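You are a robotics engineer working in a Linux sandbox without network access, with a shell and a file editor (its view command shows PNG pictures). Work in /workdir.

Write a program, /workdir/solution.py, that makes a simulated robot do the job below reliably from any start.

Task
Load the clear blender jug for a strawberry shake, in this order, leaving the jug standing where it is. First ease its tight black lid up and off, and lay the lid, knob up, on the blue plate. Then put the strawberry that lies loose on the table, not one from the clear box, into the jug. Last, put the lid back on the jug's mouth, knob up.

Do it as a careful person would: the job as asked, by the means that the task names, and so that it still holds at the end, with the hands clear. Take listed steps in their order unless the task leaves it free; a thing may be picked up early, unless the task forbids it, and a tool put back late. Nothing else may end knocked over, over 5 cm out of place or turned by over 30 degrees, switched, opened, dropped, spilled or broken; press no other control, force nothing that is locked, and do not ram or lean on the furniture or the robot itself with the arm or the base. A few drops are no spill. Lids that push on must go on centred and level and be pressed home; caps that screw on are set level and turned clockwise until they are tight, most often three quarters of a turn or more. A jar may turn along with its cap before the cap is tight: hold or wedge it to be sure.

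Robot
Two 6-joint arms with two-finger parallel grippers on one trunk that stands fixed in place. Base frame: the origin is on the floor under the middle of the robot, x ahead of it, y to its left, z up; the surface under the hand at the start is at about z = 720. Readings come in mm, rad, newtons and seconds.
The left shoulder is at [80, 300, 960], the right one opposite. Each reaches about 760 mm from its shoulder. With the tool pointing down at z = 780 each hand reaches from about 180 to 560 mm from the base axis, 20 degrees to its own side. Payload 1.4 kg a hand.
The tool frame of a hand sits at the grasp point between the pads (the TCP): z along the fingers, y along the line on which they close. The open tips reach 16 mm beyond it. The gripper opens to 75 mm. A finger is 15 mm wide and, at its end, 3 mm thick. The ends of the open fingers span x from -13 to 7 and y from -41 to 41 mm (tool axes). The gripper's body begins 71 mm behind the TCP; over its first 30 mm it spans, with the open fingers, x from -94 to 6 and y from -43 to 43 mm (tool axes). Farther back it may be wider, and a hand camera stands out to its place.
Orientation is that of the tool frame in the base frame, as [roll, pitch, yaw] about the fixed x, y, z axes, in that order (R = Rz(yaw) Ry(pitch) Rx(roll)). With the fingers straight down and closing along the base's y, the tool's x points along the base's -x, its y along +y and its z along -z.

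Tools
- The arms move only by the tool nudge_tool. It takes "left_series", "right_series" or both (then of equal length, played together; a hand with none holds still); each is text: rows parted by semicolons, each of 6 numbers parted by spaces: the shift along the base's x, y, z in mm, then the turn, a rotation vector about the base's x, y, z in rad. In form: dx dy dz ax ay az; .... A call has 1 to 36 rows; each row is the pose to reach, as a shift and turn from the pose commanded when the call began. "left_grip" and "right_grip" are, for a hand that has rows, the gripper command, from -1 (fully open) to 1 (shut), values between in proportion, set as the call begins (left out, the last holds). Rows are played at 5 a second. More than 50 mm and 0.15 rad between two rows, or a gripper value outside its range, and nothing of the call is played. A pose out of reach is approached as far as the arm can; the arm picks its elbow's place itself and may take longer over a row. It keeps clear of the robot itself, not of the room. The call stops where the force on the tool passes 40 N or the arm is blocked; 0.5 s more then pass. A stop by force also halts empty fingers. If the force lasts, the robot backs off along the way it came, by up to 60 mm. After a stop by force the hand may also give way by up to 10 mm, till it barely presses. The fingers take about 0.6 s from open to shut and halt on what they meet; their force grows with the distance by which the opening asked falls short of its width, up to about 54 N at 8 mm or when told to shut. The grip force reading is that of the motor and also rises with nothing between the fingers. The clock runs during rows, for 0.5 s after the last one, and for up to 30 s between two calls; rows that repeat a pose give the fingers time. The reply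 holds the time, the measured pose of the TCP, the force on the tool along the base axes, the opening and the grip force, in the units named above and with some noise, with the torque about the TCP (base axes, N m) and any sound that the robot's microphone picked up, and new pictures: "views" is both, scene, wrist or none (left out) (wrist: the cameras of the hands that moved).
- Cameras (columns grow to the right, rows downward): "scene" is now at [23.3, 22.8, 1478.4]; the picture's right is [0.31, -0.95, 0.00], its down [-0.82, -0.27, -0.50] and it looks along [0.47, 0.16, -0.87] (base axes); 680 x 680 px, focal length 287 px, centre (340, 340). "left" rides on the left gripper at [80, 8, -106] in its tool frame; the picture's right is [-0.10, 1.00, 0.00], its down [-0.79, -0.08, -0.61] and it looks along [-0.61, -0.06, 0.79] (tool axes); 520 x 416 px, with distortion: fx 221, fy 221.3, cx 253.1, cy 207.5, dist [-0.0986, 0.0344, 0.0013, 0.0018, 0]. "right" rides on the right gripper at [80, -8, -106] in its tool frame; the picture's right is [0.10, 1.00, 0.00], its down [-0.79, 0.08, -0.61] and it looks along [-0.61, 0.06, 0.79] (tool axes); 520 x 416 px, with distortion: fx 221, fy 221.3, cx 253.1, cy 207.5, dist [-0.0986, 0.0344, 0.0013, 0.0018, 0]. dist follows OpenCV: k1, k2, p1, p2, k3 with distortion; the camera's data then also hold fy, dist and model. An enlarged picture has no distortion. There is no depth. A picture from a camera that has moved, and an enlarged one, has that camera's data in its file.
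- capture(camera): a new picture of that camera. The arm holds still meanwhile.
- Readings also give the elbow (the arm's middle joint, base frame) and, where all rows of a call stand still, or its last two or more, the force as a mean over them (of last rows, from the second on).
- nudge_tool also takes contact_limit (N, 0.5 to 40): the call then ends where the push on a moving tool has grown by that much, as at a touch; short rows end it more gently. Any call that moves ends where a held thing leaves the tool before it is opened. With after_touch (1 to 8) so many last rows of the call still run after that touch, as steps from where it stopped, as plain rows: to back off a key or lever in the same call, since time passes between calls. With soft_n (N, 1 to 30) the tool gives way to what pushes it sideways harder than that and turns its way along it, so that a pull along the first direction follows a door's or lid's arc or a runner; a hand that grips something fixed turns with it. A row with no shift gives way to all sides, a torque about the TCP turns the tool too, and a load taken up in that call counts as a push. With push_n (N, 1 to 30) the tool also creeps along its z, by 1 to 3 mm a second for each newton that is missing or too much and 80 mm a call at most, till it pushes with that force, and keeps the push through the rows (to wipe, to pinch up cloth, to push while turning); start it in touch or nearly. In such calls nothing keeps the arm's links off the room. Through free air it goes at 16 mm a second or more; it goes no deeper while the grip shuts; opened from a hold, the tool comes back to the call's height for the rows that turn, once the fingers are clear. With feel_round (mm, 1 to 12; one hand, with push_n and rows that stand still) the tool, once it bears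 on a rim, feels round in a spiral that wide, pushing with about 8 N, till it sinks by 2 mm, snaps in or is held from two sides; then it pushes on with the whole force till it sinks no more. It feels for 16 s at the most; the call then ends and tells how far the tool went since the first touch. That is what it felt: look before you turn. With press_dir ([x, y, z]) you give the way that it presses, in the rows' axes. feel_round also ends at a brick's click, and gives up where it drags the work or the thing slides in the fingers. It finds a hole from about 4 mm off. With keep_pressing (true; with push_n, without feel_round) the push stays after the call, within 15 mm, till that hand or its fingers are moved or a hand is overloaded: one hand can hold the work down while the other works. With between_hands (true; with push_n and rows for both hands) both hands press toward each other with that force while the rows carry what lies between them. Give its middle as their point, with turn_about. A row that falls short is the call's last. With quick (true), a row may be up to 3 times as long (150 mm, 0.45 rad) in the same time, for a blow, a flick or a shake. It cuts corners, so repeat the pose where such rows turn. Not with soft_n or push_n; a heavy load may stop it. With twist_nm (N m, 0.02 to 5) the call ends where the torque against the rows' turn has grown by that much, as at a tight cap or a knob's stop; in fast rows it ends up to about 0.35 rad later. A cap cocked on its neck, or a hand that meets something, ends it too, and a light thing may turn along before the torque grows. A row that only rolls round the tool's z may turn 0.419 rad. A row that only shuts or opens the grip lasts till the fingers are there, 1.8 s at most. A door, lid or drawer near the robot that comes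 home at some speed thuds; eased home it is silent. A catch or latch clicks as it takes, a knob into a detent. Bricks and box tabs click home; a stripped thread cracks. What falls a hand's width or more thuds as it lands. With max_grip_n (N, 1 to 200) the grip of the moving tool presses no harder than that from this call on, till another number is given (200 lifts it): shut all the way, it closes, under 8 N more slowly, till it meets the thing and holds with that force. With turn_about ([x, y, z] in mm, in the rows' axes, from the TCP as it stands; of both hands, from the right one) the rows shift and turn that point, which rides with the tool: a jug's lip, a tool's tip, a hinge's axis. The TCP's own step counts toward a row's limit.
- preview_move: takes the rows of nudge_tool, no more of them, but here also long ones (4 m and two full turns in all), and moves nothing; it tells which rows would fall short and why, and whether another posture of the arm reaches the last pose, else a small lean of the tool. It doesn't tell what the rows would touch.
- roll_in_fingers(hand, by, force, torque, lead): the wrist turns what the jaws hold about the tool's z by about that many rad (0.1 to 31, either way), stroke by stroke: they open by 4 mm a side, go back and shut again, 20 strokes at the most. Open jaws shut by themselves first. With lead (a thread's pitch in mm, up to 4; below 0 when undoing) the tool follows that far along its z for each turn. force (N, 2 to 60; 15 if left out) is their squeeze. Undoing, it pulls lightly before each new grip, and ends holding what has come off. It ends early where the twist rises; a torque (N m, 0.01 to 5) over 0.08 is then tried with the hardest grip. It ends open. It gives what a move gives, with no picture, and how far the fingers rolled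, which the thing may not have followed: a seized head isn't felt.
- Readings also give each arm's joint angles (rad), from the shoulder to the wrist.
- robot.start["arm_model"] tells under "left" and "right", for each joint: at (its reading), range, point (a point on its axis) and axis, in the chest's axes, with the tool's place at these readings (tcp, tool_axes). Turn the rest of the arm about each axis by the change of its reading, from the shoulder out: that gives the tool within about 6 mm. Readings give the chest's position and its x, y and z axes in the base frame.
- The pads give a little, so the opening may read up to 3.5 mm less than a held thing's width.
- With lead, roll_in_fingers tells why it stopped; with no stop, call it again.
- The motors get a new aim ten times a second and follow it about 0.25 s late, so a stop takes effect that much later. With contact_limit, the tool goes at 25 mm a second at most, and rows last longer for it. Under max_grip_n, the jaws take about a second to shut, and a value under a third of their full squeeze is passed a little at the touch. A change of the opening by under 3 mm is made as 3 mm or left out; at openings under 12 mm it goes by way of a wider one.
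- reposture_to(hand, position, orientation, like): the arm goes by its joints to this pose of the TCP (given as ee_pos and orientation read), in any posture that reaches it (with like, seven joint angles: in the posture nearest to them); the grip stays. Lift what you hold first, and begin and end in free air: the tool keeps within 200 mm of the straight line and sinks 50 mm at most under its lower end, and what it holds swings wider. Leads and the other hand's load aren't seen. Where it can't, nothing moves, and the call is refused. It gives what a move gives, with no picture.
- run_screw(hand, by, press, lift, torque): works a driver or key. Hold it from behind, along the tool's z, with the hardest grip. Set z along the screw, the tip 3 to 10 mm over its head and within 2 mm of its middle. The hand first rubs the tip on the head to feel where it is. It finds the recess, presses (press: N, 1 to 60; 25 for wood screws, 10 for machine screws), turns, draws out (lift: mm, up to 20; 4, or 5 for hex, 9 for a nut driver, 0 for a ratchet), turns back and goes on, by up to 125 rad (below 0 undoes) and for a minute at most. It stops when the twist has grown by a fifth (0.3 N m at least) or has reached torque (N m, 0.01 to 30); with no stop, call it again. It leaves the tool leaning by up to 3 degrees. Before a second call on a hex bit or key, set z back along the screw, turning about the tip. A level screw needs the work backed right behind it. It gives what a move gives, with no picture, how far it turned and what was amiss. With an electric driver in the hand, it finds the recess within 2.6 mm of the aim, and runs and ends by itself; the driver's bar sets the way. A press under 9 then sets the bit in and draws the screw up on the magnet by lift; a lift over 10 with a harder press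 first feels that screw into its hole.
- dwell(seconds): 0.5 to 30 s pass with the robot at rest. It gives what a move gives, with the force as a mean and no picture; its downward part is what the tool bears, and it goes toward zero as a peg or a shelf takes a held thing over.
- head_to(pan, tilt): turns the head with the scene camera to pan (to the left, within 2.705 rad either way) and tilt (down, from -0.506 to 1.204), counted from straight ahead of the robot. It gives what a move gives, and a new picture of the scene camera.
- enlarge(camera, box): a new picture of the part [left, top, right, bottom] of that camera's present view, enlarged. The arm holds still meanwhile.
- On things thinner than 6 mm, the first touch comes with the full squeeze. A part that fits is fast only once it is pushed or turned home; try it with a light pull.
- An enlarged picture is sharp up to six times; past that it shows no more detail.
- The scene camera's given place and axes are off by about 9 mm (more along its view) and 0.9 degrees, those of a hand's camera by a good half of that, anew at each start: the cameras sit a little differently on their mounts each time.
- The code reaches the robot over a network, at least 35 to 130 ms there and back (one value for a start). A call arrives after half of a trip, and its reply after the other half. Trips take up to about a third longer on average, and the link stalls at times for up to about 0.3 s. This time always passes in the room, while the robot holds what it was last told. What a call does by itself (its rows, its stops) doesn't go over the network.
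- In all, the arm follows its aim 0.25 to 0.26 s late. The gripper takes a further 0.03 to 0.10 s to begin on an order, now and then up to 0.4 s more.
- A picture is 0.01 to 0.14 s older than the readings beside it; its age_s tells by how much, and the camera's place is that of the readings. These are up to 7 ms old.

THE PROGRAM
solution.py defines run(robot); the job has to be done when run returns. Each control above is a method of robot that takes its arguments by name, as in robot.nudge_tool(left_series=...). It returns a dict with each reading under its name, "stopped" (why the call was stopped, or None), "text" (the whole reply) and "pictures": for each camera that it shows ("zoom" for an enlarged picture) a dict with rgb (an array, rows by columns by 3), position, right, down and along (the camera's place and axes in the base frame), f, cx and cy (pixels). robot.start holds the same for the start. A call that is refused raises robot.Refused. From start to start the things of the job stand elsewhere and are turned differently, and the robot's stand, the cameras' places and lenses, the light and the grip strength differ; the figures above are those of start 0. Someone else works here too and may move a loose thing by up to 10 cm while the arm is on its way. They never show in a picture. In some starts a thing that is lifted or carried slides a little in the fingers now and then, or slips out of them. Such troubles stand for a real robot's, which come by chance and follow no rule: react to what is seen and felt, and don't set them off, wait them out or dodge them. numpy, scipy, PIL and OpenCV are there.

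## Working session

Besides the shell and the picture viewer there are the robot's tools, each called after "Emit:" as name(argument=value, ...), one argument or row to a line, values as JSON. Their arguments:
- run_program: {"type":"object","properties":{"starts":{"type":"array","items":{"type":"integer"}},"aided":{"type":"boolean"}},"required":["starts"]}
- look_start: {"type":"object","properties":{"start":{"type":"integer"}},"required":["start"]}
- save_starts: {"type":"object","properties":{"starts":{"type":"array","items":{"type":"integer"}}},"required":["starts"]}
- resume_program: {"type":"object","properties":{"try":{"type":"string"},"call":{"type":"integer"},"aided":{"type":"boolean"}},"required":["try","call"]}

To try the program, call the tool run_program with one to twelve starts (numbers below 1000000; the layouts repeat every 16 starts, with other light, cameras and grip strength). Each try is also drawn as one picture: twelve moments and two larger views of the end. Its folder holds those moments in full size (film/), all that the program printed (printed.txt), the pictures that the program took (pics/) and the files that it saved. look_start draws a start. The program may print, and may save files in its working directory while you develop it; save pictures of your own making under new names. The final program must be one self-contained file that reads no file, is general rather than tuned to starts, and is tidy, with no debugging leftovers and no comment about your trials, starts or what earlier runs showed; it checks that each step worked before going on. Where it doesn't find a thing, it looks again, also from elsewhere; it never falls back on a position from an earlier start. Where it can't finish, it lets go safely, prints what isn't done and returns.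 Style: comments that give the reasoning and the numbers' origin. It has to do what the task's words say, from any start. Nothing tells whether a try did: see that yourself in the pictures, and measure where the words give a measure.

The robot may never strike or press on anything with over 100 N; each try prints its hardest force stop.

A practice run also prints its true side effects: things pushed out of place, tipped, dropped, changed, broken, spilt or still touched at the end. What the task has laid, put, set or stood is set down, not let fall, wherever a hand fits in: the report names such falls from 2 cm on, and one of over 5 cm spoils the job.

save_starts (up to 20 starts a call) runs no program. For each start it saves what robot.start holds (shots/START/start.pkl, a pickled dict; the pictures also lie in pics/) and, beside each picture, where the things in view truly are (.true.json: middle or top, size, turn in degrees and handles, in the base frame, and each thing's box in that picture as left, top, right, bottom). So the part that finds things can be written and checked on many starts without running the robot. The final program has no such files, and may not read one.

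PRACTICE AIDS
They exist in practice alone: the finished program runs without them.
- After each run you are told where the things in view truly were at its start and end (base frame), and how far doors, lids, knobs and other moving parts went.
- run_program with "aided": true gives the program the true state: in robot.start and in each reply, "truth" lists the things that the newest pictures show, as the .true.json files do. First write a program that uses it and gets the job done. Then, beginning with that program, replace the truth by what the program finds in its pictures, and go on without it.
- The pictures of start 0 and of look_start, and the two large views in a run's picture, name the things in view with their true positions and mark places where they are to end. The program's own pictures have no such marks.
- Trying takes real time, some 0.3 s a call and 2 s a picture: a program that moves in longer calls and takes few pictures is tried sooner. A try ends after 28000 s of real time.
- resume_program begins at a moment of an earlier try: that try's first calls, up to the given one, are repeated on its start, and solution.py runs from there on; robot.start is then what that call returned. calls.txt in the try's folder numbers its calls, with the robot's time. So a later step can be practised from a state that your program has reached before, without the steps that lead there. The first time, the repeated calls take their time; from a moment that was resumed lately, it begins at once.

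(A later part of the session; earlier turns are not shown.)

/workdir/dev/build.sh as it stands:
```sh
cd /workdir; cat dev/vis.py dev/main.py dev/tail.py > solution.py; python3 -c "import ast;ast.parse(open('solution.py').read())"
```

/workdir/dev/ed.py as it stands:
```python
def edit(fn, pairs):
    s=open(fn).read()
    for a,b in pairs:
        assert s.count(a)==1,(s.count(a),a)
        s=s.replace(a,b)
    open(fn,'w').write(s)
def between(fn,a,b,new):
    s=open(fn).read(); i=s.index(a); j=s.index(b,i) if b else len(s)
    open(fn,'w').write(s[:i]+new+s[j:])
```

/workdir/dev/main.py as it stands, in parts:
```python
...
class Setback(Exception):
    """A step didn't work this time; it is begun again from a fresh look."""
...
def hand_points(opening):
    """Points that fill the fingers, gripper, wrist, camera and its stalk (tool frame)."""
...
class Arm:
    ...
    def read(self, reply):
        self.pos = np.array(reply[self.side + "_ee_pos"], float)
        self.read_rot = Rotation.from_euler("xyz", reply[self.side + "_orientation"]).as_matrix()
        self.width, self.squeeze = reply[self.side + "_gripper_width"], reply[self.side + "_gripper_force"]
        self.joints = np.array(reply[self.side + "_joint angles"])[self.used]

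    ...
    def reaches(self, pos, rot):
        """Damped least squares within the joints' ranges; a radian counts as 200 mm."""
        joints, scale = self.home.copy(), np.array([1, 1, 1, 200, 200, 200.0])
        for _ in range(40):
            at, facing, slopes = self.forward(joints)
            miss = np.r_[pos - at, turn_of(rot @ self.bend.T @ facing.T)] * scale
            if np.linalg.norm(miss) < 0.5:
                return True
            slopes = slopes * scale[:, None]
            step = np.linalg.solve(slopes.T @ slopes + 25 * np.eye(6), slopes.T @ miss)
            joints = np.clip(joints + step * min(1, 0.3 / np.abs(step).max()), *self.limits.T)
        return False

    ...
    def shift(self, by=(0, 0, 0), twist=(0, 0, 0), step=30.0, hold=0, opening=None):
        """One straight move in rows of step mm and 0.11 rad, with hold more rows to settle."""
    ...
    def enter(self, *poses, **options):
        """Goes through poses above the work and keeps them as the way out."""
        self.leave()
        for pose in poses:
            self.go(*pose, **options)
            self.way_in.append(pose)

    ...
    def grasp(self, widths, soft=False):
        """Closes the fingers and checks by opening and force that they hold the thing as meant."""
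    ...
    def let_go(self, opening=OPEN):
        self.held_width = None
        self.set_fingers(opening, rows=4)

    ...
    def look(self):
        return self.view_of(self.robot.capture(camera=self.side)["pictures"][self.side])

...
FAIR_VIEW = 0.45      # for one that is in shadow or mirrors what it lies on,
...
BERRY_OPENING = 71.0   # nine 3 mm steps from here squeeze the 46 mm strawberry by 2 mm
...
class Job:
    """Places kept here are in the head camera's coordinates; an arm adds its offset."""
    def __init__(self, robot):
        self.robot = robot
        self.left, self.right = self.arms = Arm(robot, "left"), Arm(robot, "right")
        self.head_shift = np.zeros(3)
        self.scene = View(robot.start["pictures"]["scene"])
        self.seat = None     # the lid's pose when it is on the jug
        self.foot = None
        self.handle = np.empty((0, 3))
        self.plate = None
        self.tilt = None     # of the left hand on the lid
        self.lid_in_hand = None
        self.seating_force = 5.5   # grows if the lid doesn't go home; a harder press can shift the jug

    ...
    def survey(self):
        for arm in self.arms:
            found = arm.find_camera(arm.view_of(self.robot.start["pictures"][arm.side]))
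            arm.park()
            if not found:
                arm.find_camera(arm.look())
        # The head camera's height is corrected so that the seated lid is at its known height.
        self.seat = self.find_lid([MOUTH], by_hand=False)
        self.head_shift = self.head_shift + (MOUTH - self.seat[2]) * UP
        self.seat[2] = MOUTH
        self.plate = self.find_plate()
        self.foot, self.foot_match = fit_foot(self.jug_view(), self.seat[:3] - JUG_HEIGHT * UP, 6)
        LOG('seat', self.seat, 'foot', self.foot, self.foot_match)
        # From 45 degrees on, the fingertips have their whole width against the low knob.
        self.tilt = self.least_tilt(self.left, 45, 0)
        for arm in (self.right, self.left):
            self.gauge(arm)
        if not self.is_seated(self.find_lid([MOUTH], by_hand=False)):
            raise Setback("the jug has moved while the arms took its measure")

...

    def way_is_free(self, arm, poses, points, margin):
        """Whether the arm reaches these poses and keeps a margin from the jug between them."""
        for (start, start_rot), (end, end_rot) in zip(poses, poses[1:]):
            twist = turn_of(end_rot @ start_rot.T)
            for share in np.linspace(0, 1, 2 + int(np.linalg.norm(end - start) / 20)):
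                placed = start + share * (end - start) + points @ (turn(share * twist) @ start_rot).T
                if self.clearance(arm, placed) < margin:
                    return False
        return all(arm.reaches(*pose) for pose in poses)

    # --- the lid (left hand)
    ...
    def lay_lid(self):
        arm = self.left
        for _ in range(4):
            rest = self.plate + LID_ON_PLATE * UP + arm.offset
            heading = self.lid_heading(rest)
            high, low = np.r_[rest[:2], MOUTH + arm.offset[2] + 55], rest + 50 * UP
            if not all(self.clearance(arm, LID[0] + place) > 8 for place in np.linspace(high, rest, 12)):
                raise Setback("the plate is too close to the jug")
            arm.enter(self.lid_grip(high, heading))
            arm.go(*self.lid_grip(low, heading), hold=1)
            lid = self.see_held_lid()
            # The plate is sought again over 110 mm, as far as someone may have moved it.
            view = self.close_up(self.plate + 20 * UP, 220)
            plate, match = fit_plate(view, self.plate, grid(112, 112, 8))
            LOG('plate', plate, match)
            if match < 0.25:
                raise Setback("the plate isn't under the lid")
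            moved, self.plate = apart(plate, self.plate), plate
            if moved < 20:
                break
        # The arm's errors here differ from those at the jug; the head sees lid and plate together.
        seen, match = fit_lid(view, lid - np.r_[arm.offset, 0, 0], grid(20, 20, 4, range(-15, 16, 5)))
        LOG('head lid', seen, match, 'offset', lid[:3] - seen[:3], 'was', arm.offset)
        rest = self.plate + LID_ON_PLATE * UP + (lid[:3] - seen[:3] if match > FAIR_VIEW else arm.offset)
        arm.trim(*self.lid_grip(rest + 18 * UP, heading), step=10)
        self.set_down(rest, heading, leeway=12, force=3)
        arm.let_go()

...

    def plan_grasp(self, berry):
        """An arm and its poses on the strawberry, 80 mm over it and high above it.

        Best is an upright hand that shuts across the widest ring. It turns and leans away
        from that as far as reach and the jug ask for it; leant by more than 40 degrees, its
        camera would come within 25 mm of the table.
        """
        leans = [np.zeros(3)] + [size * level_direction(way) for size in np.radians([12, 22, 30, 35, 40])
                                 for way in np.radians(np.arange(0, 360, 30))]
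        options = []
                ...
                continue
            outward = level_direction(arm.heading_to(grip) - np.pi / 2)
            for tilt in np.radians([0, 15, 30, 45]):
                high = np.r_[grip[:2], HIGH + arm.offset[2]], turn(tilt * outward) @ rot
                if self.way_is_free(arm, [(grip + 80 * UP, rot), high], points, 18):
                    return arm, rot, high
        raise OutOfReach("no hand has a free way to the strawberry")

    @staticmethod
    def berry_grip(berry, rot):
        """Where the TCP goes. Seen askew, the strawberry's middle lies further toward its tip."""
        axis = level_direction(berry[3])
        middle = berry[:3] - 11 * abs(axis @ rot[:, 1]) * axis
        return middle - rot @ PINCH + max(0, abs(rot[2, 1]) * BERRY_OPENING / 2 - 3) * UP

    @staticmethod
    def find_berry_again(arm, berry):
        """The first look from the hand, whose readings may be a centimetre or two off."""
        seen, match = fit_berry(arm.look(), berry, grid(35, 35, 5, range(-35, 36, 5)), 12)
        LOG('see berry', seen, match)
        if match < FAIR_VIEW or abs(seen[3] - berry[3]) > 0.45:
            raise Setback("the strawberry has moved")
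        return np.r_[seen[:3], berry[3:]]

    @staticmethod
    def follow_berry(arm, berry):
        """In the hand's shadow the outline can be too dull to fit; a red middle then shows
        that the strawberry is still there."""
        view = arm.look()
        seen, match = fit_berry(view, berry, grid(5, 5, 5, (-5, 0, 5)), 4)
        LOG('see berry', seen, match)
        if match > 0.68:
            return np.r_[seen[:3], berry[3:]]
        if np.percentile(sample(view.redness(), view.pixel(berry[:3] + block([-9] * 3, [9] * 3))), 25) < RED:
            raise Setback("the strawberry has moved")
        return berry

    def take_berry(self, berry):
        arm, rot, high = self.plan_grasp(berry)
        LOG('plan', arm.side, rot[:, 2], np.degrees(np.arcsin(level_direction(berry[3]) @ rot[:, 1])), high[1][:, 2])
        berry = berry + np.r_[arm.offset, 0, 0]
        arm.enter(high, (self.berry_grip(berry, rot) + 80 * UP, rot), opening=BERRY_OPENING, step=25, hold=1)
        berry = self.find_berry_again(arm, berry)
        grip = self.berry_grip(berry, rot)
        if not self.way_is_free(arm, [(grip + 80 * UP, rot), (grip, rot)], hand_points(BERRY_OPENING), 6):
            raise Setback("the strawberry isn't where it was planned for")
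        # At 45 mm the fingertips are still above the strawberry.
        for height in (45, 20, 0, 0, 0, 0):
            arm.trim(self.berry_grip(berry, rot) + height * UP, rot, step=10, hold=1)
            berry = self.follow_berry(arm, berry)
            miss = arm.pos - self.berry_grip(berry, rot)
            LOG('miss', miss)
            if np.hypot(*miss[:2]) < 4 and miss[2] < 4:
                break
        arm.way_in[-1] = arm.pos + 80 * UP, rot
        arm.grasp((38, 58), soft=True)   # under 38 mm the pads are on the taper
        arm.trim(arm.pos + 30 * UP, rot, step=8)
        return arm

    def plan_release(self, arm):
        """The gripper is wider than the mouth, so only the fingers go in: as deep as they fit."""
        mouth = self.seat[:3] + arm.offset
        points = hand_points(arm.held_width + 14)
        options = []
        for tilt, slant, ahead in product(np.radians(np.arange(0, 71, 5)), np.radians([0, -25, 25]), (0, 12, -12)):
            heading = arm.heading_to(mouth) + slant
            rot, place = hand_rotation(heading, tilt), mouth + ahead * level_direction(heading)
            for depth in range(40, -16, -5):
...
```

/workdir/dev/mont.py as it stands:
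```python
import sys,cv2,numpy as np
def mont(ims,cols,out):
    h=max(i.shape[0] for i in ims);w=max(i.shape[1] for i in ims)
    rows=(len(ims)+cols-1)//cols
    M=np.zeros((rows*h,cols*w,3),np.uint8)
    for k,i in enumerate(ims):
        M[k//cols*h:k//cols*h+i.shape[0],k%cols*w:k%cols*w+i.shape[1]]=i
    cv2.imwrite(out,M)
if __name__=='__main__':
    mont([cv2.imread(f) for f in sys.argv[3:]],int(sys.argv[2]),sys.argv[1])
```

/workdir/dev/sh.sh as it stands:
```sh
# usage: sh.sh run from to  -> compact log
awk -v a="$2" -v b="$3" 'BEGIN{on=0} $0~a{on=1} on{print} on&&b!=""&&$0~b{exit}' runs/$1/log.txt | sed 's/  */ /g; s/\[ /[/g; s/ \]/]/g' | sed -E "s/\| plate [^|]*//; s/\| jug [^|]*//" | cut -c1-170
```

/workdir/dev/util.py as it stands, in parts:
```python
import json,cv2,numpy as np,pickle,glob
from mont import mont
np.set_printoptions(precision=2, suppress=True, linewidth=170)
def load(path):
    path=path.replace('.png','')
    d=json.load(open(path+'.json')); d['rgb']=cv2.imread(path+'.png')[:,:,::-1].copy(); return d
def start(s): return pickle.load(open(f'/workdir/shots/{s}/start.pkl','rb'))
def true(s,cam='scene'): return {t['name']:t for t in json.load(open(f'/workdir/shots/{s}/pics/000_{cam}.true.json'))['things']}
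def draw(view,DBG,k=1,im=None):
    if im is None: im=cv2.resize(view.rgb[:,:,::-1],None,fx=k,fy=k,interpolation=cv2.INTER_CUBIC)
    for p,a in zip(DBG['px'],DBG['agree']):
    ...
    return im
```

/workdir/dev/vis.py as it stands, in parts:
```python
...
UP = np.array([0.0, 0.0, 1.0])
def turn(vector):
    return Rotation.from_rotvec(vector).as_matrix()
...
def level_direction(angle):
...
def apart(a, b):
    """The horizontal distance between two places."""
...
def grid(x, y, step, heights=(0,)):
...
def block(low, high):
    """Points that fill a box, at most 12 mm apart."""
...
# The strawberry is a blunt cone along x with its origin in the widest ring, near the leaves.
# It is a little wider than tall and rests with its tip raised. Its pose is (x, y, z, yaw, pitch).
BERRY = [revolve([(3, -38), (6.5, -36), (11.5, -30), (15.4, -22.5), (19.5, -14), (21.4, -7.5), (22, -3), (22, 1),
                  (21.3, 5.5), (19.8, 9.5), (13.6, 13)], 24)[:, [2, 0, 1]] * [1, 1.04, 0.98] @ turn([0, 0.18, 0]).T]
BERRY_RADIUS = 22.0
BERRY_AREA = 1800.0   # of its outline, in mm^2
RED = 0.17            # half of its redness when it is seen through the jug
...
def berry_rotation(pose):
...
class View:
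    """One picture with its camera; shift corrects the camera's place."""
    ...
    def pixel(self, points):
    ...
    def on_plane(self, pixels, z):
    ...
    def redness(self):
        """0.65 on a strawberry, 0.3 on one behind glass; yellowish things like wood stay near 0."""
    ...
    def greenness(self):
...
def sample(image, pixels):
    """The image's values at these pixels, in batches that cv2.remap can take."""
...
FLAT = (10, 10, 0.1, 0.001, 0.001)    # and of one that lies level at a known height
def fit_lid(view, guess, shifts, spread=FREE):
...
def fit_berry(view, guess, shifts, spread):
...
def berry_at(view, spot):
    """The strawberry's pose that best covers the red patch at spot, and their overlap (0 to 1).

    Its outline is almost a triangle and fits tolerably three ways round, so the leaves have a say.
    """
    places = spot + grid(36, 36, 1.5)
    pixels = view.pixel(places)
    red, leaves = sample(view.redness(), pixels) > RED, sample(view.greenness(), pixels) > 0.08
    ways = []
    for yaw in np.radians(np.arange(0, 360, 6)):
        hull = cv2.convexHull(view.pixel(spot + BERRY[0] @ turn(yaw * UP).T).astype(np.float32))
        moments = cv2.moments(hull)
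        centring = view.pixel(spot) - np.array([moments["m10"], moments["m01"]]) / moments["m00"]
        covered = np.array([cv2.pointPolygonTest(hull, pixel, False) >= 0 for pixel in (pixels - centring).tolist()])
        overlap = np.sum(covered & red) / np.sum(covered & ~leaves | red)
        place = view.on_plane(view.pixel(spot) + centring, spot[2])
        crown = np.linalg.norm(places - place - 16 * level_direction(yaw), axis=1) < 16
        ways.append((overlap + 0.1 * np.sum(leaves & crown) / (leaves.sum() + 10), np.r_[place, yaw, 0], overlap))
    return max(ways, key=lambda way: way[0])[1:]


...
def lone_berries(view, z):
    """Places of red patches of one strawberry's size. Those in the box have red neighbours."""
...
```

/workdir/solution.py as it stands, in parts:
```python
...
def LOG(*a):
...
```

```bash
cd /workdir/dev; ls ../runs/047_start46/pics/*.png | sed 's/.*\///' | tr '\n' ' ' | cut -c1-700; cat > t13.py <<'EOF'
from util import *
import re
exec(open('vis.py').read())
DBG={}
def LOG_OUTLINE(p,a): DBG['px']=p; DBG['agree']=a
def looks(run):
    """(view file, logged pose, match) of each hand look at the berry"""
    L=pickle.load(open(run+'/log.pkl','rb')); fs=sorted(glob.glob(run+'/pics/*.png'),key=lambda f:int(f.split('/')[-1].split('_')[0]))[3:]
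    P=[i for i,(n,k,r) in enumerate(L) if n in('capture','enlarge')]
    fn=dict(zip(P,fs)); out=[]; last=None
    for l in open(run+'/log.txt'):
        m=re.match(r'\s+#(\d+) (capture|enlarge)',l)
        if m: last=int(m.group(1))
        if l.startswith('see berry'):
            v=[float(x) for x in re.findall(r'-?\d+\.?\d*',l)]
            out.append((fn[last],np.r_[v[:3],np.radians(v[3:5])],v[5]))
    return out
def crop(v,b,size=300):
    k=size/(80*v.f[0]/np.linalg.norm(b[:3]-v.eye)); im=draw(v,DBG,k); c=((v.pixel(b[:3])+.5)*k).astype(int)
    im=cv2.copyMakeBorder(im,size,size,size,size,cv2.BORDER_CONSTANT); h=size//2
    return im[c[1]+h:c[1]+h+size,c[0]+h:c[0]+h+size]
if __name__=='__main__':
    ims=[]
    for f,b,m in looks('../runs/047_start46')[:6]:
        v=View(load(f)); s,mm=fit_berry(v,b,grid(5,5,5,(-5,0,5)),4); print(f[-14:],b,m,s,mm); ims.append(crop(v,s,420))
    mont(ims,3,'/tmp/m.png')
EOF
python3 t13.py
```

```text
000_left.png 000_right.png 000_scene.png 006_scene.png 007_zoom.png 008_scene.png 009_zoom.png 010_zoom.png 012_right.png 017_left.png 021_scene.png 022_zoom.png 023_scene.png 024_zoom.png 025_zoom.png 027_left.png 030_left.png 032_left.png 034_left.png 036_left.png 037_zoom.png 043_zoom.png 049_left.png 050_zoom.png 068_scene.png 069_zoom.png 070_scene.png 071_zoom.png 072_zoom.png 073_scene.png 074_zoom.png 075_zoom.png 079_right.png 081_right.png 083_right.png 085_right.png 088_right.png 090_right.png 121_zoom.png 122_scene.png 123_zoom.png 124_zoom.png 128_right.png 130_right.png 137_zoom.png 138_scene.png 139_zoom.png 140_zoom.png 143_right.png 146_right.png 153_zoom.png 154_scene.png 1
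/079_right.png [ 495.1  -359.4   748.2     4.02    0.  ] 0.86 [ 491.22 -364.49  749.29    3.95   -0.  ] 0.8409090909090909
/081_right.png [ 495.1  -358.    742.7     4.03    0.02] 0.8 [ 492.38 -362.72  743.06    3.97    0.02] 0.8636363636363636
/083_right.png [ 496.   -357.3   738.6     4.03    0.03] 0.8 [ 494.06 -361.86  739.97    3.97    0.03] 0.8181818181818182
/085_right.png [ 492.3  -363.9   743.7     4.03    0.02] 0.69 [ 494.67 -366.31  744.85    3.97   -0.02] 0.6666666666666666
/088_right.png [ 491.9  -366.    743.8     4.02    0.03] 0.67 [ 494.02 -368.8   745.13    3.95   -0.02] 0.6428571428571429
/090_right.png [ 492.7  -364.5   742.2     4.01    0.04] 0.74 [ 494.53 -367.88  743.2     3.95    0.01] 0.7142857142857143
```

View /tmp/m.png

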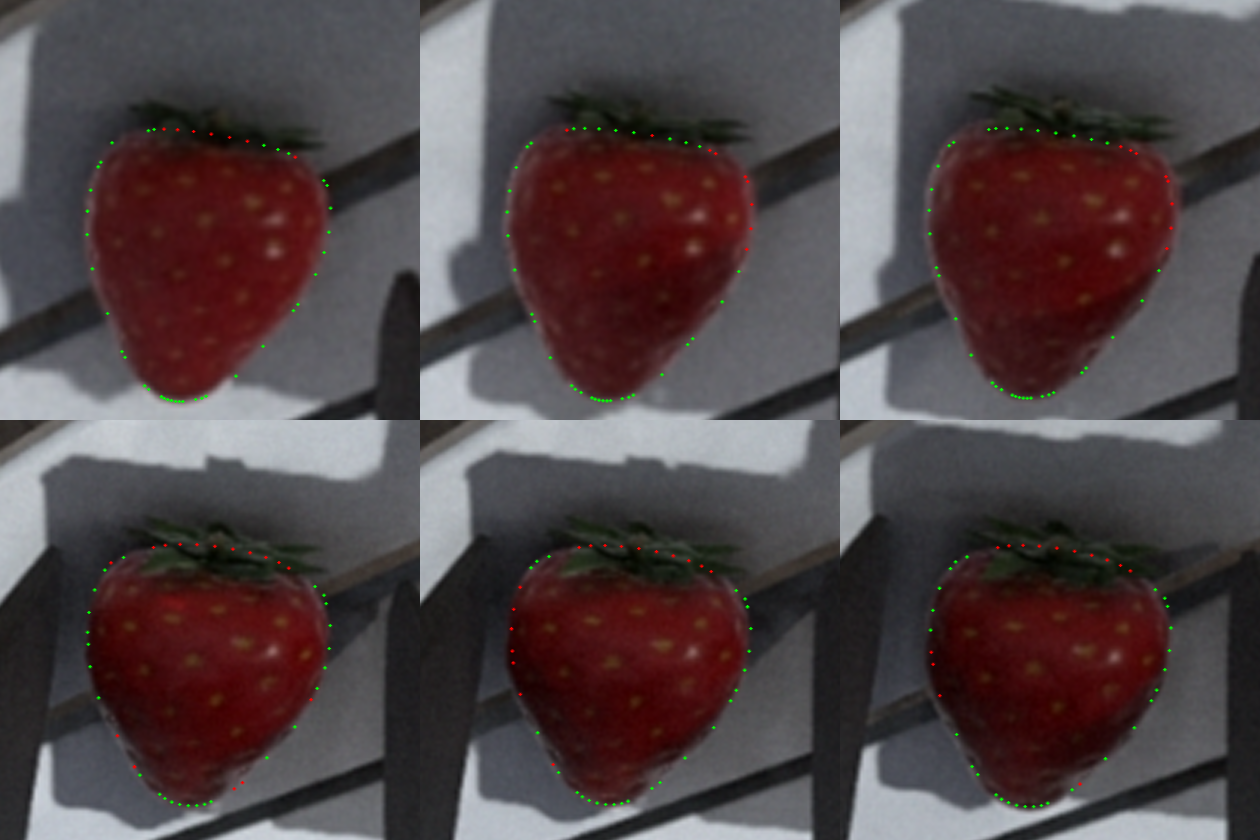

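```bash
cd /workdir; cp dev/vis.py /tmp/vis_047.py; cp dev/main.py /tmp/main_047.py
python3 - <<'EOF'
import re,glob,numpy as np
o=[]
for f in sorted(glob.glob('runs/0[34]*_start*/log.txt')):
    t=open(f).read()
    g=re.search(r'gauge right \[(.*?)\]',t); p=re.search(r'plan right.*?see berry \[(.*?)\] \[(.*?)\] (\S+)',t,re.S); h=re.search(r'find berry \[.*?\] \[(.*?)\]',t)
    if g and p and h:
        d=np.array(p.group(1).split(),float)-np.array(h.group(1).split(),float)-np.array(g.group(1).split(),float); o.append(d)
o=np.array(o); print(len(o),o.mean(0),o.std(0),o.min(0),o.max(0))
EOF
sh dev/sh.sh 047_start44 "^handle" "" | grep -v "^left t\|^feel" | head -30;  sh dev/sh.sh 047_start50 "^held" "^handle" | grep -v "^left t\|^feel\|^lower" | head -40
```

```text
12 [-2.41666667 -0.79166667  5.94166667] [4.6391151  7.04005899 5.35699828] [ -8.1 -10.2  -1.9] [ 8.3 14.2 20.6]
handle -12.00
 #64 capture scene | 
 #65 enlarge scene | 
in jug 0 
 #66 enlarge scene | 
find berry [529.8 -234.9 742.] [528.7 -225.5 742.] [90. 0.] 0.93
plan right [0. 0. -1.] 0.00 [0.3 0. -1.]
right t 72.00 pos [542. -221.9 1000.4] by [283. 180.2 -18.3] f [-9.6 -2.7 -6.3] w 71.00 0.00 
right t 74.20 pos [542.6 -219.6 825.3] by [-0.6 0.6 -173.7] f [-7.6 -1.3 0.5] w 71.00 0.00 
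 #69 capture right | 
see berry [549.8 -226.4 749.7] [91.6 -0.5] 0.93
SETBACK the strawberry isn't where it was planned for
right t 75.90 pos [540.9 -220.3 820.7] by [-1.2 -1.7 1.4] f [11.1 3.5 -1.5] w 71.00 0.10 
right t 78.30 pos [540.2 -221. 985.] by [0.5 -1. 172.] f [4.1 0.6 -0.9] w 71.00 0.10 
right t 82.50 pos [263.1 -402. 1026.6] by [-280.2 -179. 30.] f [3.9 -0.9 3.1] w 75.10 0.00 
right t 83.30 pos [257.1 -398.4 1014.6] by [-3.1 2. -11.6] f [1.6 1.1 0.] w 75.10 0.10 
 #75 enlarge scene | 
foot [0.1 0.1 0.] 0.68 0.72
handle -12.00
 #76 capture scene | 
 #77 enlarge scene | 
in jug 0 
 #78 enlarge scene | 
find berry [529.8 -234.9 742.] [528.7 -225.5 742.] [90. 0.] 0.93
plan right [0. 0. -1.] 0.00 [0.3 0. -1.]
right t 88.30 pos [540.3 -222.7 994.9] by [284.3 177.1 -21.9] f [-6.2 -2.3 -3.2] w 71.00 0.00 
right t 90.50 pos [542.7 -219.7 827.] by [1.1 1.4 -168.2] f [-13.1 -3.6 -0.4] w 71.00 0.00 
 #81 capture right | 
see berry [549.8 -226.8 750.] [91.6 -0.7] 0.90
SETBACK the strawberry isn't where it was planned for
held [627.4 44.3 932.9] [-0.4 0.3] 0.83 slid [0.6 -1.1 0.4] [-0. -0.]
 #33 enlarge scene | 
foot [-0.1 0.1 0.] 0.74 0.78
 #38 enlarge scene | 
ease [0.1 -0. 0.] 0.74 0.78
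 #42 capture left | 
held [528.1 422.1 806.8] [0.3 -1.] 0.79 slid [0.2 -0.1 0.4] [0.2 -0.3]
 #43 enlarge scene | 
plate [526.5 432.3 720.] 0.53
head lid [510.9 415.1 820.6] [0.9 0.4] 0.57 offset [17.2 7. -13.8] was [1.3 -10.8 7.9]
SETBACK the lid comes to rest too high
right t 62.30 pos [258.8 -399.3 1015.4] by [0.6 -1. 4.1] f [-1.1 3. -3.3] w 75.10 0.00 
 #52 capture scene | 
 #53 enlarge scene | 
find plate [537.7 437.9 720.] [536.8 437.7 720.] 0.43
 #57 capture left | 
held [538.6 427.1 799.] [-0.1 1.] 0.81 slid [-0.6 -0.1 -0.8] [-0.3 1.1]
 #58 enlarge scene | 
plate [536.7 436.8 720.] 0.54
head lid [543.5 436.2 782.3] [-1.1 -0.7] 0.54 offset [-4.9 -9.1 16.7] was [1.3 -10.8 7.9]
 #75 capture scene | 
 #76 enlarge scene | 
flat lid [532.9 433.9 739.] [532.5 433.4 739.] [0. -0.] 0.80
 #77 capture scene | 
 #78 enlarge scene | 
find plate [538.3 437.8 720.] [536.8 437.7 720.] 0.43
 #79 enlarge scene | 
foot [0.3 0.1 0.] 0.70 0.78
handle -93.00
```

```bash
cd /workdir; python3 - <<'EOF'
import sys; sys.path.insert(0,'dev')
from ed import *
edit('dev/vis.py',[
('''# It is a little wider than tall and rests with its tip raised. Its pose is (x, y, z, yaw, pitch).
''','''# It is a little wider than tall. Its pose is (x, y, z, yaw, pitch).
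'''),
('''BERRY_RADIUS = 22.0
''','''CROWN = np.array([15.7, 0.0, -2.9])   # the middle of its leaves
BERRY_PITCHES = (0.0, -0.75)          # it rests with its tip raised, or tipped over onto its flank
BERRY_RADIUS = 22.0
'''),
('''    for yaw in np.radians(np.arange(0, 360, 6)):
        hull = cv2.convexHull(view.pixel(spot + BERRY[0] @ turn(yaw * UP).T).astype(np.float32))
''','''    for angles in product(np.radians(np.arange(0, 360, 6)), BERRY_PITCHES):
        rot = berry_rotation(np.r_[spot, angles])
        hull = cv2.convexHull(view.pixel(spot + BERRY[0] @ rot.T).astype(np.float32))
'''),
('''        crown = np.linalg.norm(places - place - 16 * level_direction(yaw), axis=1) < 16
        ways.append((overlap + 0.1 * np.sum(leaves & crown) / (leaves.sum() + 10), np.r_[place, yaw, 0], overlap))
''','''        crown = np.linalg.norm(places - view.on_plane(view.pixel(place + rot @ CROWN), spot[2]), axis=1) < 16
        ways.append((overlap + 0.1 * np.sum(leaves & crown) / (leaves.sum() + 10), np.r_[place, angles], overlap))
'''),
])
edit('dev/main.py',[
('''    def way_is_free(self, arm, poses, points, margin):
        """Whether the arm reaches these poses and keeps a margin from the jug between them."""
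''','''    def keeps_clear(self, arm, poses, points, margin):
        """Whether these points of the hand keep a margin from the jug on the way through the poses."""
'''),
('''        return all(arm.reaches(*pose) for pose in poses)
''','''        return True

    def way_is_free(self, arm, poses, points, margin):
        return self.keeps_clear(arm, poses, points, margin) and all(arm.reaches(*pose) for pose in poses)
'''),
('''        # The arm's errors here differ from those at the jug; the head sees lid and plate together.
        seen, match = fit_lid(view, lid - np.r_[arm.offset, 0, 0], grid(20, 20, 4, range(-15, 16, 5)))
''','''        # The arm's errors here differ from those at the jug; the head sees lid and plate together.
        # The height is taken from the arm, as the hand hides too much of the lid to tell it by size.
        seen, match = fit_lid(view, lid - np.r_[arm.offset, 0, 0], grid(24, 24, 4), FLAT)
'''),
('''        self.seating_force = 5.5 ''','''        self.narrowest_pinch = 42.7   # on the strawberry's widest ring, the fingers stop at 43 to 45 mm
        self.seating_force = 5.5 '''),
('''    def plan_grasp(self, berry):
''','''    def plan_grasp(self, berry, arms):
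'''),
('''        for arm in self.arms:
            # Further askew''','''        for arm in arms:
            # Further askew'''),
])
between('dev/main.py','''    @staticmethod
    def find_berry_again''','''        # At 45 mm the fingertips''','''    @staticmethod
    def find_berry_again(arm, berry):
        """The first look from the hand, whose readings may be up to two centimetres off.

        From here the strawberry may also prove to lie another way than it seemed to.
        """
        view = arm.look()
        guesses = [berry] + [berry_at(view, spot)[0] for spot in lone_berries(view, berry[2]) if apart(spot, berry) < 50]
        fits = [fit_berry(view, guess, grid(25, 25, 5, range(-20, 21, 5)), 12) for guess in guesses]
        LOG('guesses', tuple(guesses), '>', tuple(fits))
        fits = [(seen, match) for seen, match in fits if match > FAIR_VIEW and abs(seen[2] - berry[2]) < 28]
        if not fits:
            raise Setback("the strawberry isn't under the %s hand" % arm.side)
        LOG('see berry', *max(fits, key=lambda fit: fit[1]))
        return max(fits, key=lambda fit: fit[1])[0]

    @staticmethod
    def follow_berry(arm, berry):
        """In the hand's shadow the outline can be too dull to fit; a red or leafy middle then
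        shows that the strawberry is still there."""
        view = arm.look()
        seen, match = fit_berry(view, berry, grid(5, 5, 5, (-5, 0, 5)), 4)
        LOG('see berry', seen, match)
        if match > 0.68:
            return np.r_[seen[:3], berry[3:]]
        colour = np.maximum(view.redness(), 2 * view.greenness())
        if np.percentile(sample(colour, view.pixel(berry[:3] + block([-9] * 3, [9] * 3))), 25) < RED:
            raise Setback("the strawberry has moved")
        return berry

    def hover_over_berry(self, berry):
        """Brings a hand 80 mm over the strawberry, planning anew if it doesn't lie as planned for.

        Returns the arm, its orientation and the strawberry's pose by that arm's readings.
        """
        arms = self.arms
        for _ in range(3):
            arm, rot, high = self.plan_grasp(berry, arms)
            LOG('plan', arm.side, rot[:, 2], np.degrees(np.arcsin(level_direction(berry[3]) @ rot[:, 1])), high[1][:, 2])
            planned = berry + np.r_[arm.offset, 0, 0]
            arm.enter(high, (self.berry_grip(planned, rot) + 80 * UP, rot), opening=BERRY_OPENING, step=25, hold=1)
            seen = self.find_berry_again(arm, planned)
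            grip = self.berry_grip(seen, rot)
            way_down = [(grip + 80 * UP, rot), (grip, rot)]
            if np.cos(seen[3] - planned[3]) > 0.94 and self.keeps_clear(arm, way_down, hand_points(BERRY_OPENING), 6):
                return arm, rot, seen
            berry, arms = seen - np.r_[arm.offset, 0, 0], [arm]
        raise Setback("the strawberry isn't where it was planned for")

    def take_berry(self, berry):
        arm, rot, berry = self.hover_over_berry(berry)
''')
edit('dev/main.py',[
('''        arm.grasp((38, 58), soft=True)   # under 38 mm the pads are on the taper
''','''        # A narrower pinch means that it has rolled aside and would slip. Once touched, though,
        # it may lie with its thinner side across; under 38 mm the pads are surely on the taper.
        narrowest, self.narrowest_pinch = self.narrowest_pinch, max(38, self.narrowest_pinch - 1.7)
        arm.grasp((narrowest, 58), soft=True)
'''),
])
EOF
cat > dev/droptest.py <<'EOF'

# ---- development only: drop the strawberry on purpose, to practise finding it again
_take=Job.take_berry
_rng=np.random.default_rng(1)
def _take_and_drop(self,berry):
    arm=_take(self,berry)
    self.drops=getattr(self,'drops',0)+1
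    if self.drops<=4:
        axis=level_direction(_rng.uniform(0,6.3))
        arm.shift((0,0,_rng.uniform(-15,10)),twist=0.3*axis,hold=1)
        arm.let_go()
        LOG('DROP',self.drops)
        self.narrowest_pinch=41
        raise Setback('dropped on purpose')
    return arm
Job.take_berry=_take_and_drop
ATTEMPTS=10
EOF
sh dev/build.sh; cat dev/droptest.py >> solution.py; cd dev; python3 t11.py 2>&1 | head -1
```

```text
-4/0.92/1.05 -3/0.95/1.00 1/0.89/0.94 3/0.93/0.98 -2/0.96/0.96 -2/0.96/0.96 -2/0.96/0.96 -2/0.96/0.96 -2/0.93/1.07 -3/0.91/1.01 -2/0.96/1.04 8/0.89/1.07 -2/0.95/0.94 -2/0.95/0.94 -3/0.93/1.06 -2/0.96/1.04 1/0.91/0.97 -3/0.91/1.04 -2/0.95/1.08 -2/0.96/1.01 3/0.93/1.05 -3/0.94/1.00 -1/0.94/1.07 0/0.93/0.99 -2/0.95/1.01 8/0.89/1.07 -2/0.95/0.94 -3/0.93/1.06 -2/0.96/1.01 3/0.93/1.05 -1/0.94/1.07 -2/0.95/1.01 -4/0.97/1.01 1/0.95/1.02 4/0.90/0.92 -1/0.90/0.91
```

Emit:
run_program(
  starts=[44,46,50,41,43,49],
  aided=true,
)

```text
start 44: the program ran to its end; ended at 521 s after 480 calls; force stops 0; side effects: none; picture: runs/049_start44/film.png
truly, at the start (base frame, mm): blender lid middle [453.0, -8.0, 932.0], turned -10.0 degrees; side plate middle [518.0, 296.0, 730.0], turned 93.0 degrees; strawberry middle [547.0, -236.0, 742.0], turned 92.0 degrees; blender jug middle [478.0, -13.0, 823.0], turned -10.0 degrees; dough ball middle [755.0, 232.0, 753.0]; pastry board middle [750.0, 230.0, 728.0], turned -88.0 degrees
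truly, at the end (base frame, mm): blender lid middle [516.0, 297.0, 746.0], turned 27.0 degrees; side plate middle [518.0, 296.0, 730.0], turned 93.0 degrees; strawberry middle [491.0, -218.0, 736.0], turned 66.0 degrees; blender jug middle [478.0, -13.0, 823.0], turned -10.0 degrees
Setback: dropped on purpose
Setback: it slipped out of the right hand
Setback: dropped on purpose
Setback: the right fingers found no proper hold
Setback: it slipped out of the right hand
Setback: it slipped out of the right hand
Setback: it slipped out of the right hand
Setback: it slipped out of the right hand
Setback: dropped on purpose
Setback: dropped on purpose
Not done: putting the strawberry into the jug; putting the lid back on

start 46: the program ran to its end; ended at 367 s after 301 calls; force stops 1, the hardest at 42 N; side effects: none; picture: runs/049_start46/film.png
truly, at the start (base frame, mm): blender lid middle [482.0, -12.0, 932.0], turned -93.0 degrees; side plate middle [481.0, 291.0, 730.0], turned 121.0 degrees; strawberry middle [503.0, -352.0, 742.0], turned -127.0 degrees; blender jug middle [481.0, -37.0, 823.0], turned -93.0 degrees; dough ball middle [755.0, 182.0, 753.0]; pastry board middle [750.0, 180.0, 728.0], turned -88.0 degrees; glass measuring jug middle [665.0, 643.0, 779.0], turned -33.0 degrees
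truly, at the end (base frame, mm): blender lid middle [479.0, 291.0, 746.0], turned -58.0 degrees; side plate middle [481.0, 291.0, 730.0], turned 121.0 degrees; strawberry middle [501.0, -331.0, 735.0], turned -158.0 degrees; blender jug middle [481.0, -37.0, 823.0], turned -93.0 degrees
Setback: the right fingers found no proper hold
Setback: the right arm was stopped: stopped in row 4 (right hand): the force on the tool passed its limit at 42 N (the readings are from after the stop); the commanded pose is now the measured one
Setback: the strawberry isn't where it was planned for
Setback: the strawberry isn't where it was planned for
Setback: the strawberry isn't where it was planned for
Setback: the strawberry isn't where it was planned for
Setback: the strawberry isn't under the right hand
Setback: the strawberry isn't where it was planned for
Setback: the strawberry isn't where it was planned for
Setback: the strawberry isn't where it was planned for
Not done: putting the strawberry into the jug; putting the lid back on

start 50: the program ran to its end; ended at 492 s after 416 calls; force stops 0; side effects: none; picture: runs/049_start50/film.png
truly, at the start (base frame, mm): blender lid middle [630.0, 50.0, 932.0], turned -90.0 degrees; side plate middle [529.0, 426.0, 730.0], turned 124.0 degrees; strawberry middle [520.0, -188.0, 742.0], turned 99.0 degrees; blender jug middle [630.0, 25.0, 823.0], turned -90.0 degrees; dough ball middle [805.0, 282.0, 753.0]; pastry board middle [800.0, 280.0, 728.0], turned -88.0 degrees
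truly, at the end (base frame, mm): blender lid middle [631.0, 48.0, 932.0], turned -90.0 degrees; side plate middle [529.0, 426.0, 730.0], turned 124.0 degrees; strawberry middle [630.0, 18.0, 768.0], turned 26.0 degrees; blender jug middle [630.0, 25.0, 823.0], turned -90.0 degrees
Setback: it slipped out of the right hand
Setback: the strawberry has moved
Setback: the right fingers found no proper hold
Setback: the strawberry has moved
Setback: dropped on purpose
Setback: dropped on purpose
Setback: dropped on purpose
Done: the strawberry is in the jug and the lid is back on.

start 41: the program ran to its end; ended at 243 s after 208 calls; force stops 0; side effects: none; picture: runs/049_start41/film.png
truly, at the start (base frame, mm): blender lid middle [487.0, -119.0, 932.0], turned -174.0 degrees; side plate middle [491.0, 169.0, 730.0], turned -157.0 degrees; strawberry middle [462.0, -290.0, 742.0], turned -171.0 degrees; blender jug middle [462.0, -122.0, 823.0], turned -174.0 degrees; dough ball middle [755.0, 182.0, 753.0]; pastry board middle [750.0, 180.0, 728.0], turned -88.0 degrees; glass measuring jug middle [665.0, 643.0, 779.0], turned -33.0 degrees
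truly, at the end (base frame, mm): blender lid middle [490.0, 168.0, 746.0], turned -147.0 degrees; side plate middle [491.0, 169.0, 730.0], turned -157.0 degrees; strawberry middle [469.0, -279.0, 735.0], turned -163.0 degrees; blender jug middle [462.0, -122.0, 823.0], turned -174.0 degrees
Setback: dropped on purpose
Setback: the strawberry isn't under the right hand
Setback: the strawberry isn't where it was planned for
Setback: the strawberry isn't under the right hand
Setback: the strawberry isn't under the right hand
Setback: the strawberry isn't under the right hand
Setback: the strawberry isn't under the right hand
Setback: the strawberry isn't under the right hand
Setback: the strawberry isn't under the right hand
Setback: the strawberry isn't under the right hand
Not done: putting the strawberry into the jug; putting the lid back on

start 43: the program ran to its end; ended at 272 s after 266 calls; force stops 0; side effects: none; picture: runs/049_start43/film.png
truly, at the start (base frame, mm): blender lid middle [522.0, -53.0, 932.0], turned -167.0 degrees; side plate middle [482.0, 311.0, 730.0], turned -180.0 degrees; strawberry middle [559.0, -233.0, 742.0], turned -154.0 degrees; blender jug middle [498.0, -59.0, 823.0], turned -167.0 degrees; dough ball middle [805.0, 232.0, 753.0]; pastry board middle [800.0, 230.0, 728.0], turned -88.0 degrees
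truly, at the end (base frame, mm): blender lid middle [479.0, 311.0, 746.0], turned -129.0 degrees; side plate middle [482.0, 311.0, 730.0], turned -180.0 degrees; strawberry middle [563.0, -207.0, 738.0], turned 169.0 degrees; blender jug middle [498.0, -59.0, 823.0], turned -167.0 degrees
Setback: dropped on purpose
Setback: the loose strawberry isn't to be seen
Setback: the loose strawberry isn't to be seen
Setback: the loose strawberry isn't to be seen
Setback: the loose strawberry isn't to be seen
Setback: the loose strawberry isn't to be seen
Setback: the loose strawberry isn't to be seen
Setback: the loose strawberry isn't to be seen
Setback: the loose strawberry isn't to be seen
Setback: the loose strawberry isn't to be seen
Not done: putting the strawberry into the jug; putting the lid back on

start 49: the program ran to its end; ended at 656 s after 641 calls; force stops 0; side effects: none; picture: runs/049_start49/film.png
truly, at the start (base frame, mm): blender lid middle [518.0, 47.0, 932.0], turned 112.0 degrees; side plate middle [487.0, 416.0, 730.0], turned 113.0 degrees; strawberry middle [615.0, -133.0, 742.0], turned 8.0 degrees; blender jug middle [509.0, 70.0, 823.0], turned 112.0 degrees; dough ball middle [805.0, 282.0, 753.0]; pastry board middle [800.0, 280.0, 728.0], turned -88.0 degrees
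truly, at the end (base frame, mm): blender lid middle [486.0, 414.0, 746.0], turned 156.0 degrees; side plate middle [487.0, 416.0, 730.0], turned 112.0 degrees; strawberry middle [573.0, -158.0, 738.0], turned -55.0 degrees; blender jug middle [509.0, 70.0, 823.0], turned 112.0 degrees
Setback: dropped on purpose
Setback: the right fingers found no proper hold
Setback: dropped on purpose
Setback: the right fingers found no proper hold
Setback: the right fingers found no proper hold
Setback: the right fingers found no proper hold
Setback: the right fingers found no proper hold
Setback: the right fingers found no proper hold
Setback: the right fingers found no proper hold
Setback: the right fingers found no proper hold
Not done: putting the strawberry into the jug; putting the lid back on
```

```bash
cd /workdir; sh dev/sh.sh 049_start46 "^handle" "" | grep -v "^left t\|^feel\|^right t\|^foot\|^handle\|in jug\|scene" | sed 's/| lid [^|]*//' | head -70
```

```text
find berry [498.3 -355.6 742.] [492.4 -361.3 742.] [234. 0.] 0.93
plan right [0. 0. -1.] -0.00 [0.3 -0. -1.]
 #70 capture right | strawberry [503, -352, 742] t0 y-127 
guesses [503.1 -373.2 727.] [234. 0.] [500.8 -349.5 727.] [240. 0.] > [495.6 -358.6 745.5] [229.7 -0.2] 0.89 [495.7 -358.6 745.4] [229.8 -0.2] 0.89
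see berry [495.6 -358.6 745.5] [229.7 -0.2] 0.89
 #72 capture right | strawberry [503, -352, 742] t0 y-127 
see berry [494.2 -358.4 744.1] [230.5 0.9] 0.89
miss [4.1 -2.5 44.3]
 #74 capture right | strawberry [503, -352, 742] t0 y-127 
see berry [497.9 -355.8 737.2] [231.5 0.7] 0.76
miss [-5.2 -3.7 25.9]
 #76 capture right | strawberry [503, -352, 742] t0 y-127 
see berry [492.8 -363.8 743.4] [231.6 0.8] 0.71
miss [3.7 8.8 -5.2]
 #78 capture right | strawberry [503, -352, 742] t0 y-127 
see berry [492.1 -366.6 743.9] [230.2 1.] 0.67
miss [1.2 3.8 -6.2]
 #80 capture right | strawberry [503, -352, 742] t0 y-127 
see berry [493.1 -364.6 742.2] [230.7 2.2] 0.76
miss [-3.9 0.8 -3.5]
SETBACK the right fingers found no proper hold
find berry [503.3 -336.2 742.] [500. -342.6 742.] [252. 0.] 0.91
plan right [0. 0. -1.] -0.00 [0.3 -0. -1.]
 #113 capture right | strawberry [509, -338, 735] t36 y-132 
guesses [510.7 -354.5 727.] [252. 0.] [501.2 -334.8 727.] [216. 0.] > [504.1 -332. 707.2] [232.8 -0.6] 0.50 [497.2 -342.3 727.4] [221.2 -0.] 0.36
see berry [504.1 -332. 707.2] [232.8 -0.6] 0.50
 #115 capture right | strawberry [509, -338, 735] t36 y-132 
see berry [510. -332.4 700.7] [240.8 -1.2] 0.45
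miss [3. -5.3 46.7]
 #117 capture right | strawberry [509, -338, 735] t36 y-132 
see berry [508.2 -339.8 712.2] [259. -1.1] 0.36
miss [0.7 -1.5 25.9]
 #119 capture right | strawberry [509, -338, 735] t36 y-132 
see berry [494.4 -325.5 706.9] [210.3 -1.6] 0.41
miss [0.7 -1.1 25.7]
 #121 capture right | strawberry [509, -338, 735] t36 y-132 
see berry [494.4 -323.5 703.] [210.6 -1.7] 0.41
miss [0.3 -2.3 25.6]
 #123 capture right | strawberry [509, -338, 735] t36 y-132 
see berry [493. -325.5 703.1] [210.4 -1.5] 0.39
miss [-0.1 -2.3 25.4]
SETBACK the right arm was stopped: stopped in row 4 (right hand): the force on the tool passed its limit at 42 N (the readings are from after the stop); the commanded pos
find berry [494.5 -327. 742.] [489.5 -333.2 742.] [240. 0.] 0.85
plan right [0. 0. -1.] -0.00 [0.3 -0. -1.]
 #136 capture right | strawberry [501, -331, 735] t54 y-158 
guesses [500.2 -345.1 727.] [240. 0.] [493.2 -323.7 727.] [198. 0.] > [498.2 -319.5 701.] [223. -0.3] 0.38 [486.6 -322.1 725.2] [185.8 0.5] 0.55
see berry [486.6 -322.1 725.2] [185.8 0.5] 0.55
plan right [0. 0. -1.] 0.00 [0.3 -0. -1.]
 #141 capture right | strawberry [501, -331, 735] t54 y-158 
guesses [486.6 -322.1 725.2] [185.8 0.5] [518.9 -332.4 725.2] [330. -43.] > [493.8 -332.3 724.2] [176. -0.4] 0.45 [512.1 -336. 733.9] [333.2 -43.6] 0.59
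see berry [512.1 -336. 733.9] [333.2 -43.6] 0.59
plan right [0.2 -0.1 -1.] 0.07 [0.4 -0.1 -0.9]
 #147 capture right | strawberry [501, -331, 735] t54 y-158 
guesses [512.1 -336. 733.9] [333.2 -43.6] [496.4 -332.7 733.9] [216. -43.] > [511.9 -336.2 721.9] [353.4 -44.4] 0.64 [487.7 -332.9 745.4] [202.7 -42.9] 0.76
see berry [487.7 -332.9 745.4] [202.7 -42.9] 0.76
SETBACK the strawberry isn't where it was planned for
find berry [494.6 -327. 742.] [489.5 -333.2 742.] [240. 0.] 0.84
plan right [0. 0. -1.] -0.00 [0.3 -0. -1.]
 #158 capture right | strawberry [501, -331, 735] t54 y-158 
guesses [500.2 -345.1 727.] [240. 0.] [493.5 -323.9 727.] [198. 0.] > [497.8 -320.8 701.5] [230.9 -0.5] 0.41 [486.7 -323. 725.8] [185.9 0.6] 0.55
see berry [486.7 -323. 725.8] [185.9 0.6] 0.55
plan right [0. 0. -1.] -0.00 [0.3 -0. -1.]
 #163 capture right | strawberry [501, -331, 735] t54 y-158 
guesses [486.7 -323. 725.8] [185.9 0.6] [518.1 -331.9 725.8] [330. -43.] > [501.4 -331.7 710.1] [199.3 0.5] 0.45 [512.3 -335.6 732.3] [330.2 -43.7] 0.59
see berry [512.3 -335.6 732.3] [330.2 -43.7] 0.59
plan right [0.2 -0.1 -1.] 0.00 [0.4 -0.1 -0.9]
 #168 capture right | strawberry [501, -331, 735] t54 y-158 
guesses [512.3 -335.6 732.3] [330.2 -43.7] [497.8 -334. 732.3] [222. -43.] > [512.9 -336.5 721.1] [355.8 -43.4] 0.74 [488.7 -333.4 744.4] [204.8 -42.] 0.76
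see berry [488.7 -333.4 744.4] [204.8 -42.] 0.76
SETBACK the strawberry isn't where it was planned for
```

```bash
cd /workdir; python3 - <<'EOF'
import pickle
L=pickle.load(open('runs/049_start46/log.pkl','rb'))
for n,k,r in L[::-1]:
    t=[x for x in r.get('truth') or [] if x['name']=='strawberry']
    if t: print(t); break
for s in (41,43,44,46,49,50):
    L=pickle.load(open(f'runs/049_start{s}/log.pkl','rb')); last=None; print(s)
    for i,(n,k,r) in enumerate(L):
        t=[x for x in r.get('truth') or [] if x['name']=='strawberry']
        if t and n=='enlarge':
            key=([round(c) for c in t[0]['centre']],round(t[0].get('yaw',0)),t[0].get('tilt'))
            if key!=last: print('   #%d'%i,key)
            last=key
EOF
```

```text
[{'name': 'strawberry', 'centre': [501.0, -331.0, 735.0], 'size': [55.0, 46.0, 43.0], 'yaw': -158.0, 'tilt': 54, 'foot_top_z': [694.0, 777.0]}]
41
   #6 ([462, -290, 742], -171, 0)
   #94 ([469, -279, 735], -163, 54)
43
   #6 ([559, -233, 742], -154, 0)
   #94 ([563, -207, 738], 169, 95)
44
   #6 ([547, -236, 742], 92, 0)
   #97 ([580, -254, 738], 74, 89)
   #141 ([567, -253, 738], 68, 89)
   #183 ([505, -219, 736], 63, 54)
   #222 ([504, -218, 736], 64, 54)
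   #265 ([501, -217, 736], 66, 54)
   #318 ([498, -215, 736], 68, 54)
   #356 ([494, -215, 736], 68, 54)
   #402 ([491, -214, 736], 70, 54)
   #443 ([497, -218, 737], 63, 40)
46
   #6 ([503, -352, 742], -127, 0)
   #107 ([509, -338, 735], -132, 36)
   #130 ([501, -331, 735], -158, 54)
49
   #6 ([615, -133, 742], 8, 0)
   #95 ([589, -125, 736], 21, 54)
   #158 ([586, -121, 736], 27, 54)
   #201 ([573, -158, 738], -55, 89)
50
   #6 ([520, -188, 742], 99, 0)
   #97 ([513, -172, 736], 155, 54)
   #265 ([468, -141, 745], 147, 83)
   #301 ([464, -140, 745], 148, 83)
   #332 ([460, -138, 745], 149, 83)
   #367 ([630, 18, 768], 26, 139)
```

```bash
cd /workdir/dev; cat > data.py <<'EOF'
from util import *
import re,sys
exec(open('/workdir/dev/vis.py').read())
DBG={}
def LOG_OUTLINE(p,a): DBG['px']=p; DBG['agree']=a
def views(run):
    """call number, file, kind, truth of each picture in which the program looked at the berry"""
    L=pickle.load(open(run+'/log.pkl','rb')); fs=sorted(glob.glob(run+'/pics/*.png'),key=lambda f:int(f.split('/')[-1].split('_')[0]))[3:]
    P=[i for i,(n,k,r) in enumerate(L) if n in('capture','enlarge')]
    assert len(P)==len(fs)
    out=[]; last=None
    for i,f in zip(P,fs):
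        n,k,r=L[i]; t=[x for x in r.get('truth') or [] if x['name']=='strawberry']
        if not t or t[0]['centre'][2]>755: continue
        t=t[0]; v=View(load(f)); c=np.array(t['centre']); px=v.pixel(c)
        if n=='enlarge' and np.linalg.norm(px-v.size/2)<80 and v.f[0]/np.linalg.norm(c-v.eye)>2.5: out.append((i,f,'zoom',t))
        elif k['camera']=='right' and np.linalg.norm(c-v.eye)<260: out.append((i,f,'hand',t))
    return out
def crop(v,b,size=300,dots=True):
    k=size/(90*v.f[0]/np.linalg.norm(b[:3]-v.eye))
    im=draw(v,DBG if dots else {'px':[],'agree':[]},k); c=((v.pixel(b[:3])+.5)*k).astype(int)
    im=cv2.copyMakeBorder(im,size,size,size,size,cv2.BORDER_CONSTANT); h=size//2
    return im[c[1]+h:c[1]+h+size,c[0]+h:c[0]+h+size].copy()
if __name__=='__main__':
    D=[]
    for run in sorted(glob.glob('/workdir/runs/049_*')):
        D+=[(run[-2:],)+x for x in views(run)]
    pickle.dump(D,open('rolled.pkl','wb'))
    ims=[]; seen=set()
    for s,i,f,kind,t in D:
        key=(s,kind,tuple(np.round(np.array(t['centre'])/12)),t['tilt']//10)
        if t['tilt']<5 or key in seen: continue
        seen.add(key); v=View(load(f)); im=crop(v,np.array(t['centre']),200,False)
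        cv2.putText(im,'%s #%d t%d y%d'%(s,i,t['tilt'],t['yaw']),(2,14),0,0.5,(255,255,0),1); ims.append(im)
    print(len(D),len(ims)); mont(ims[:35],7,'/tmp/m.png')
EOF
python3 data.py
```

```text
200 13
```

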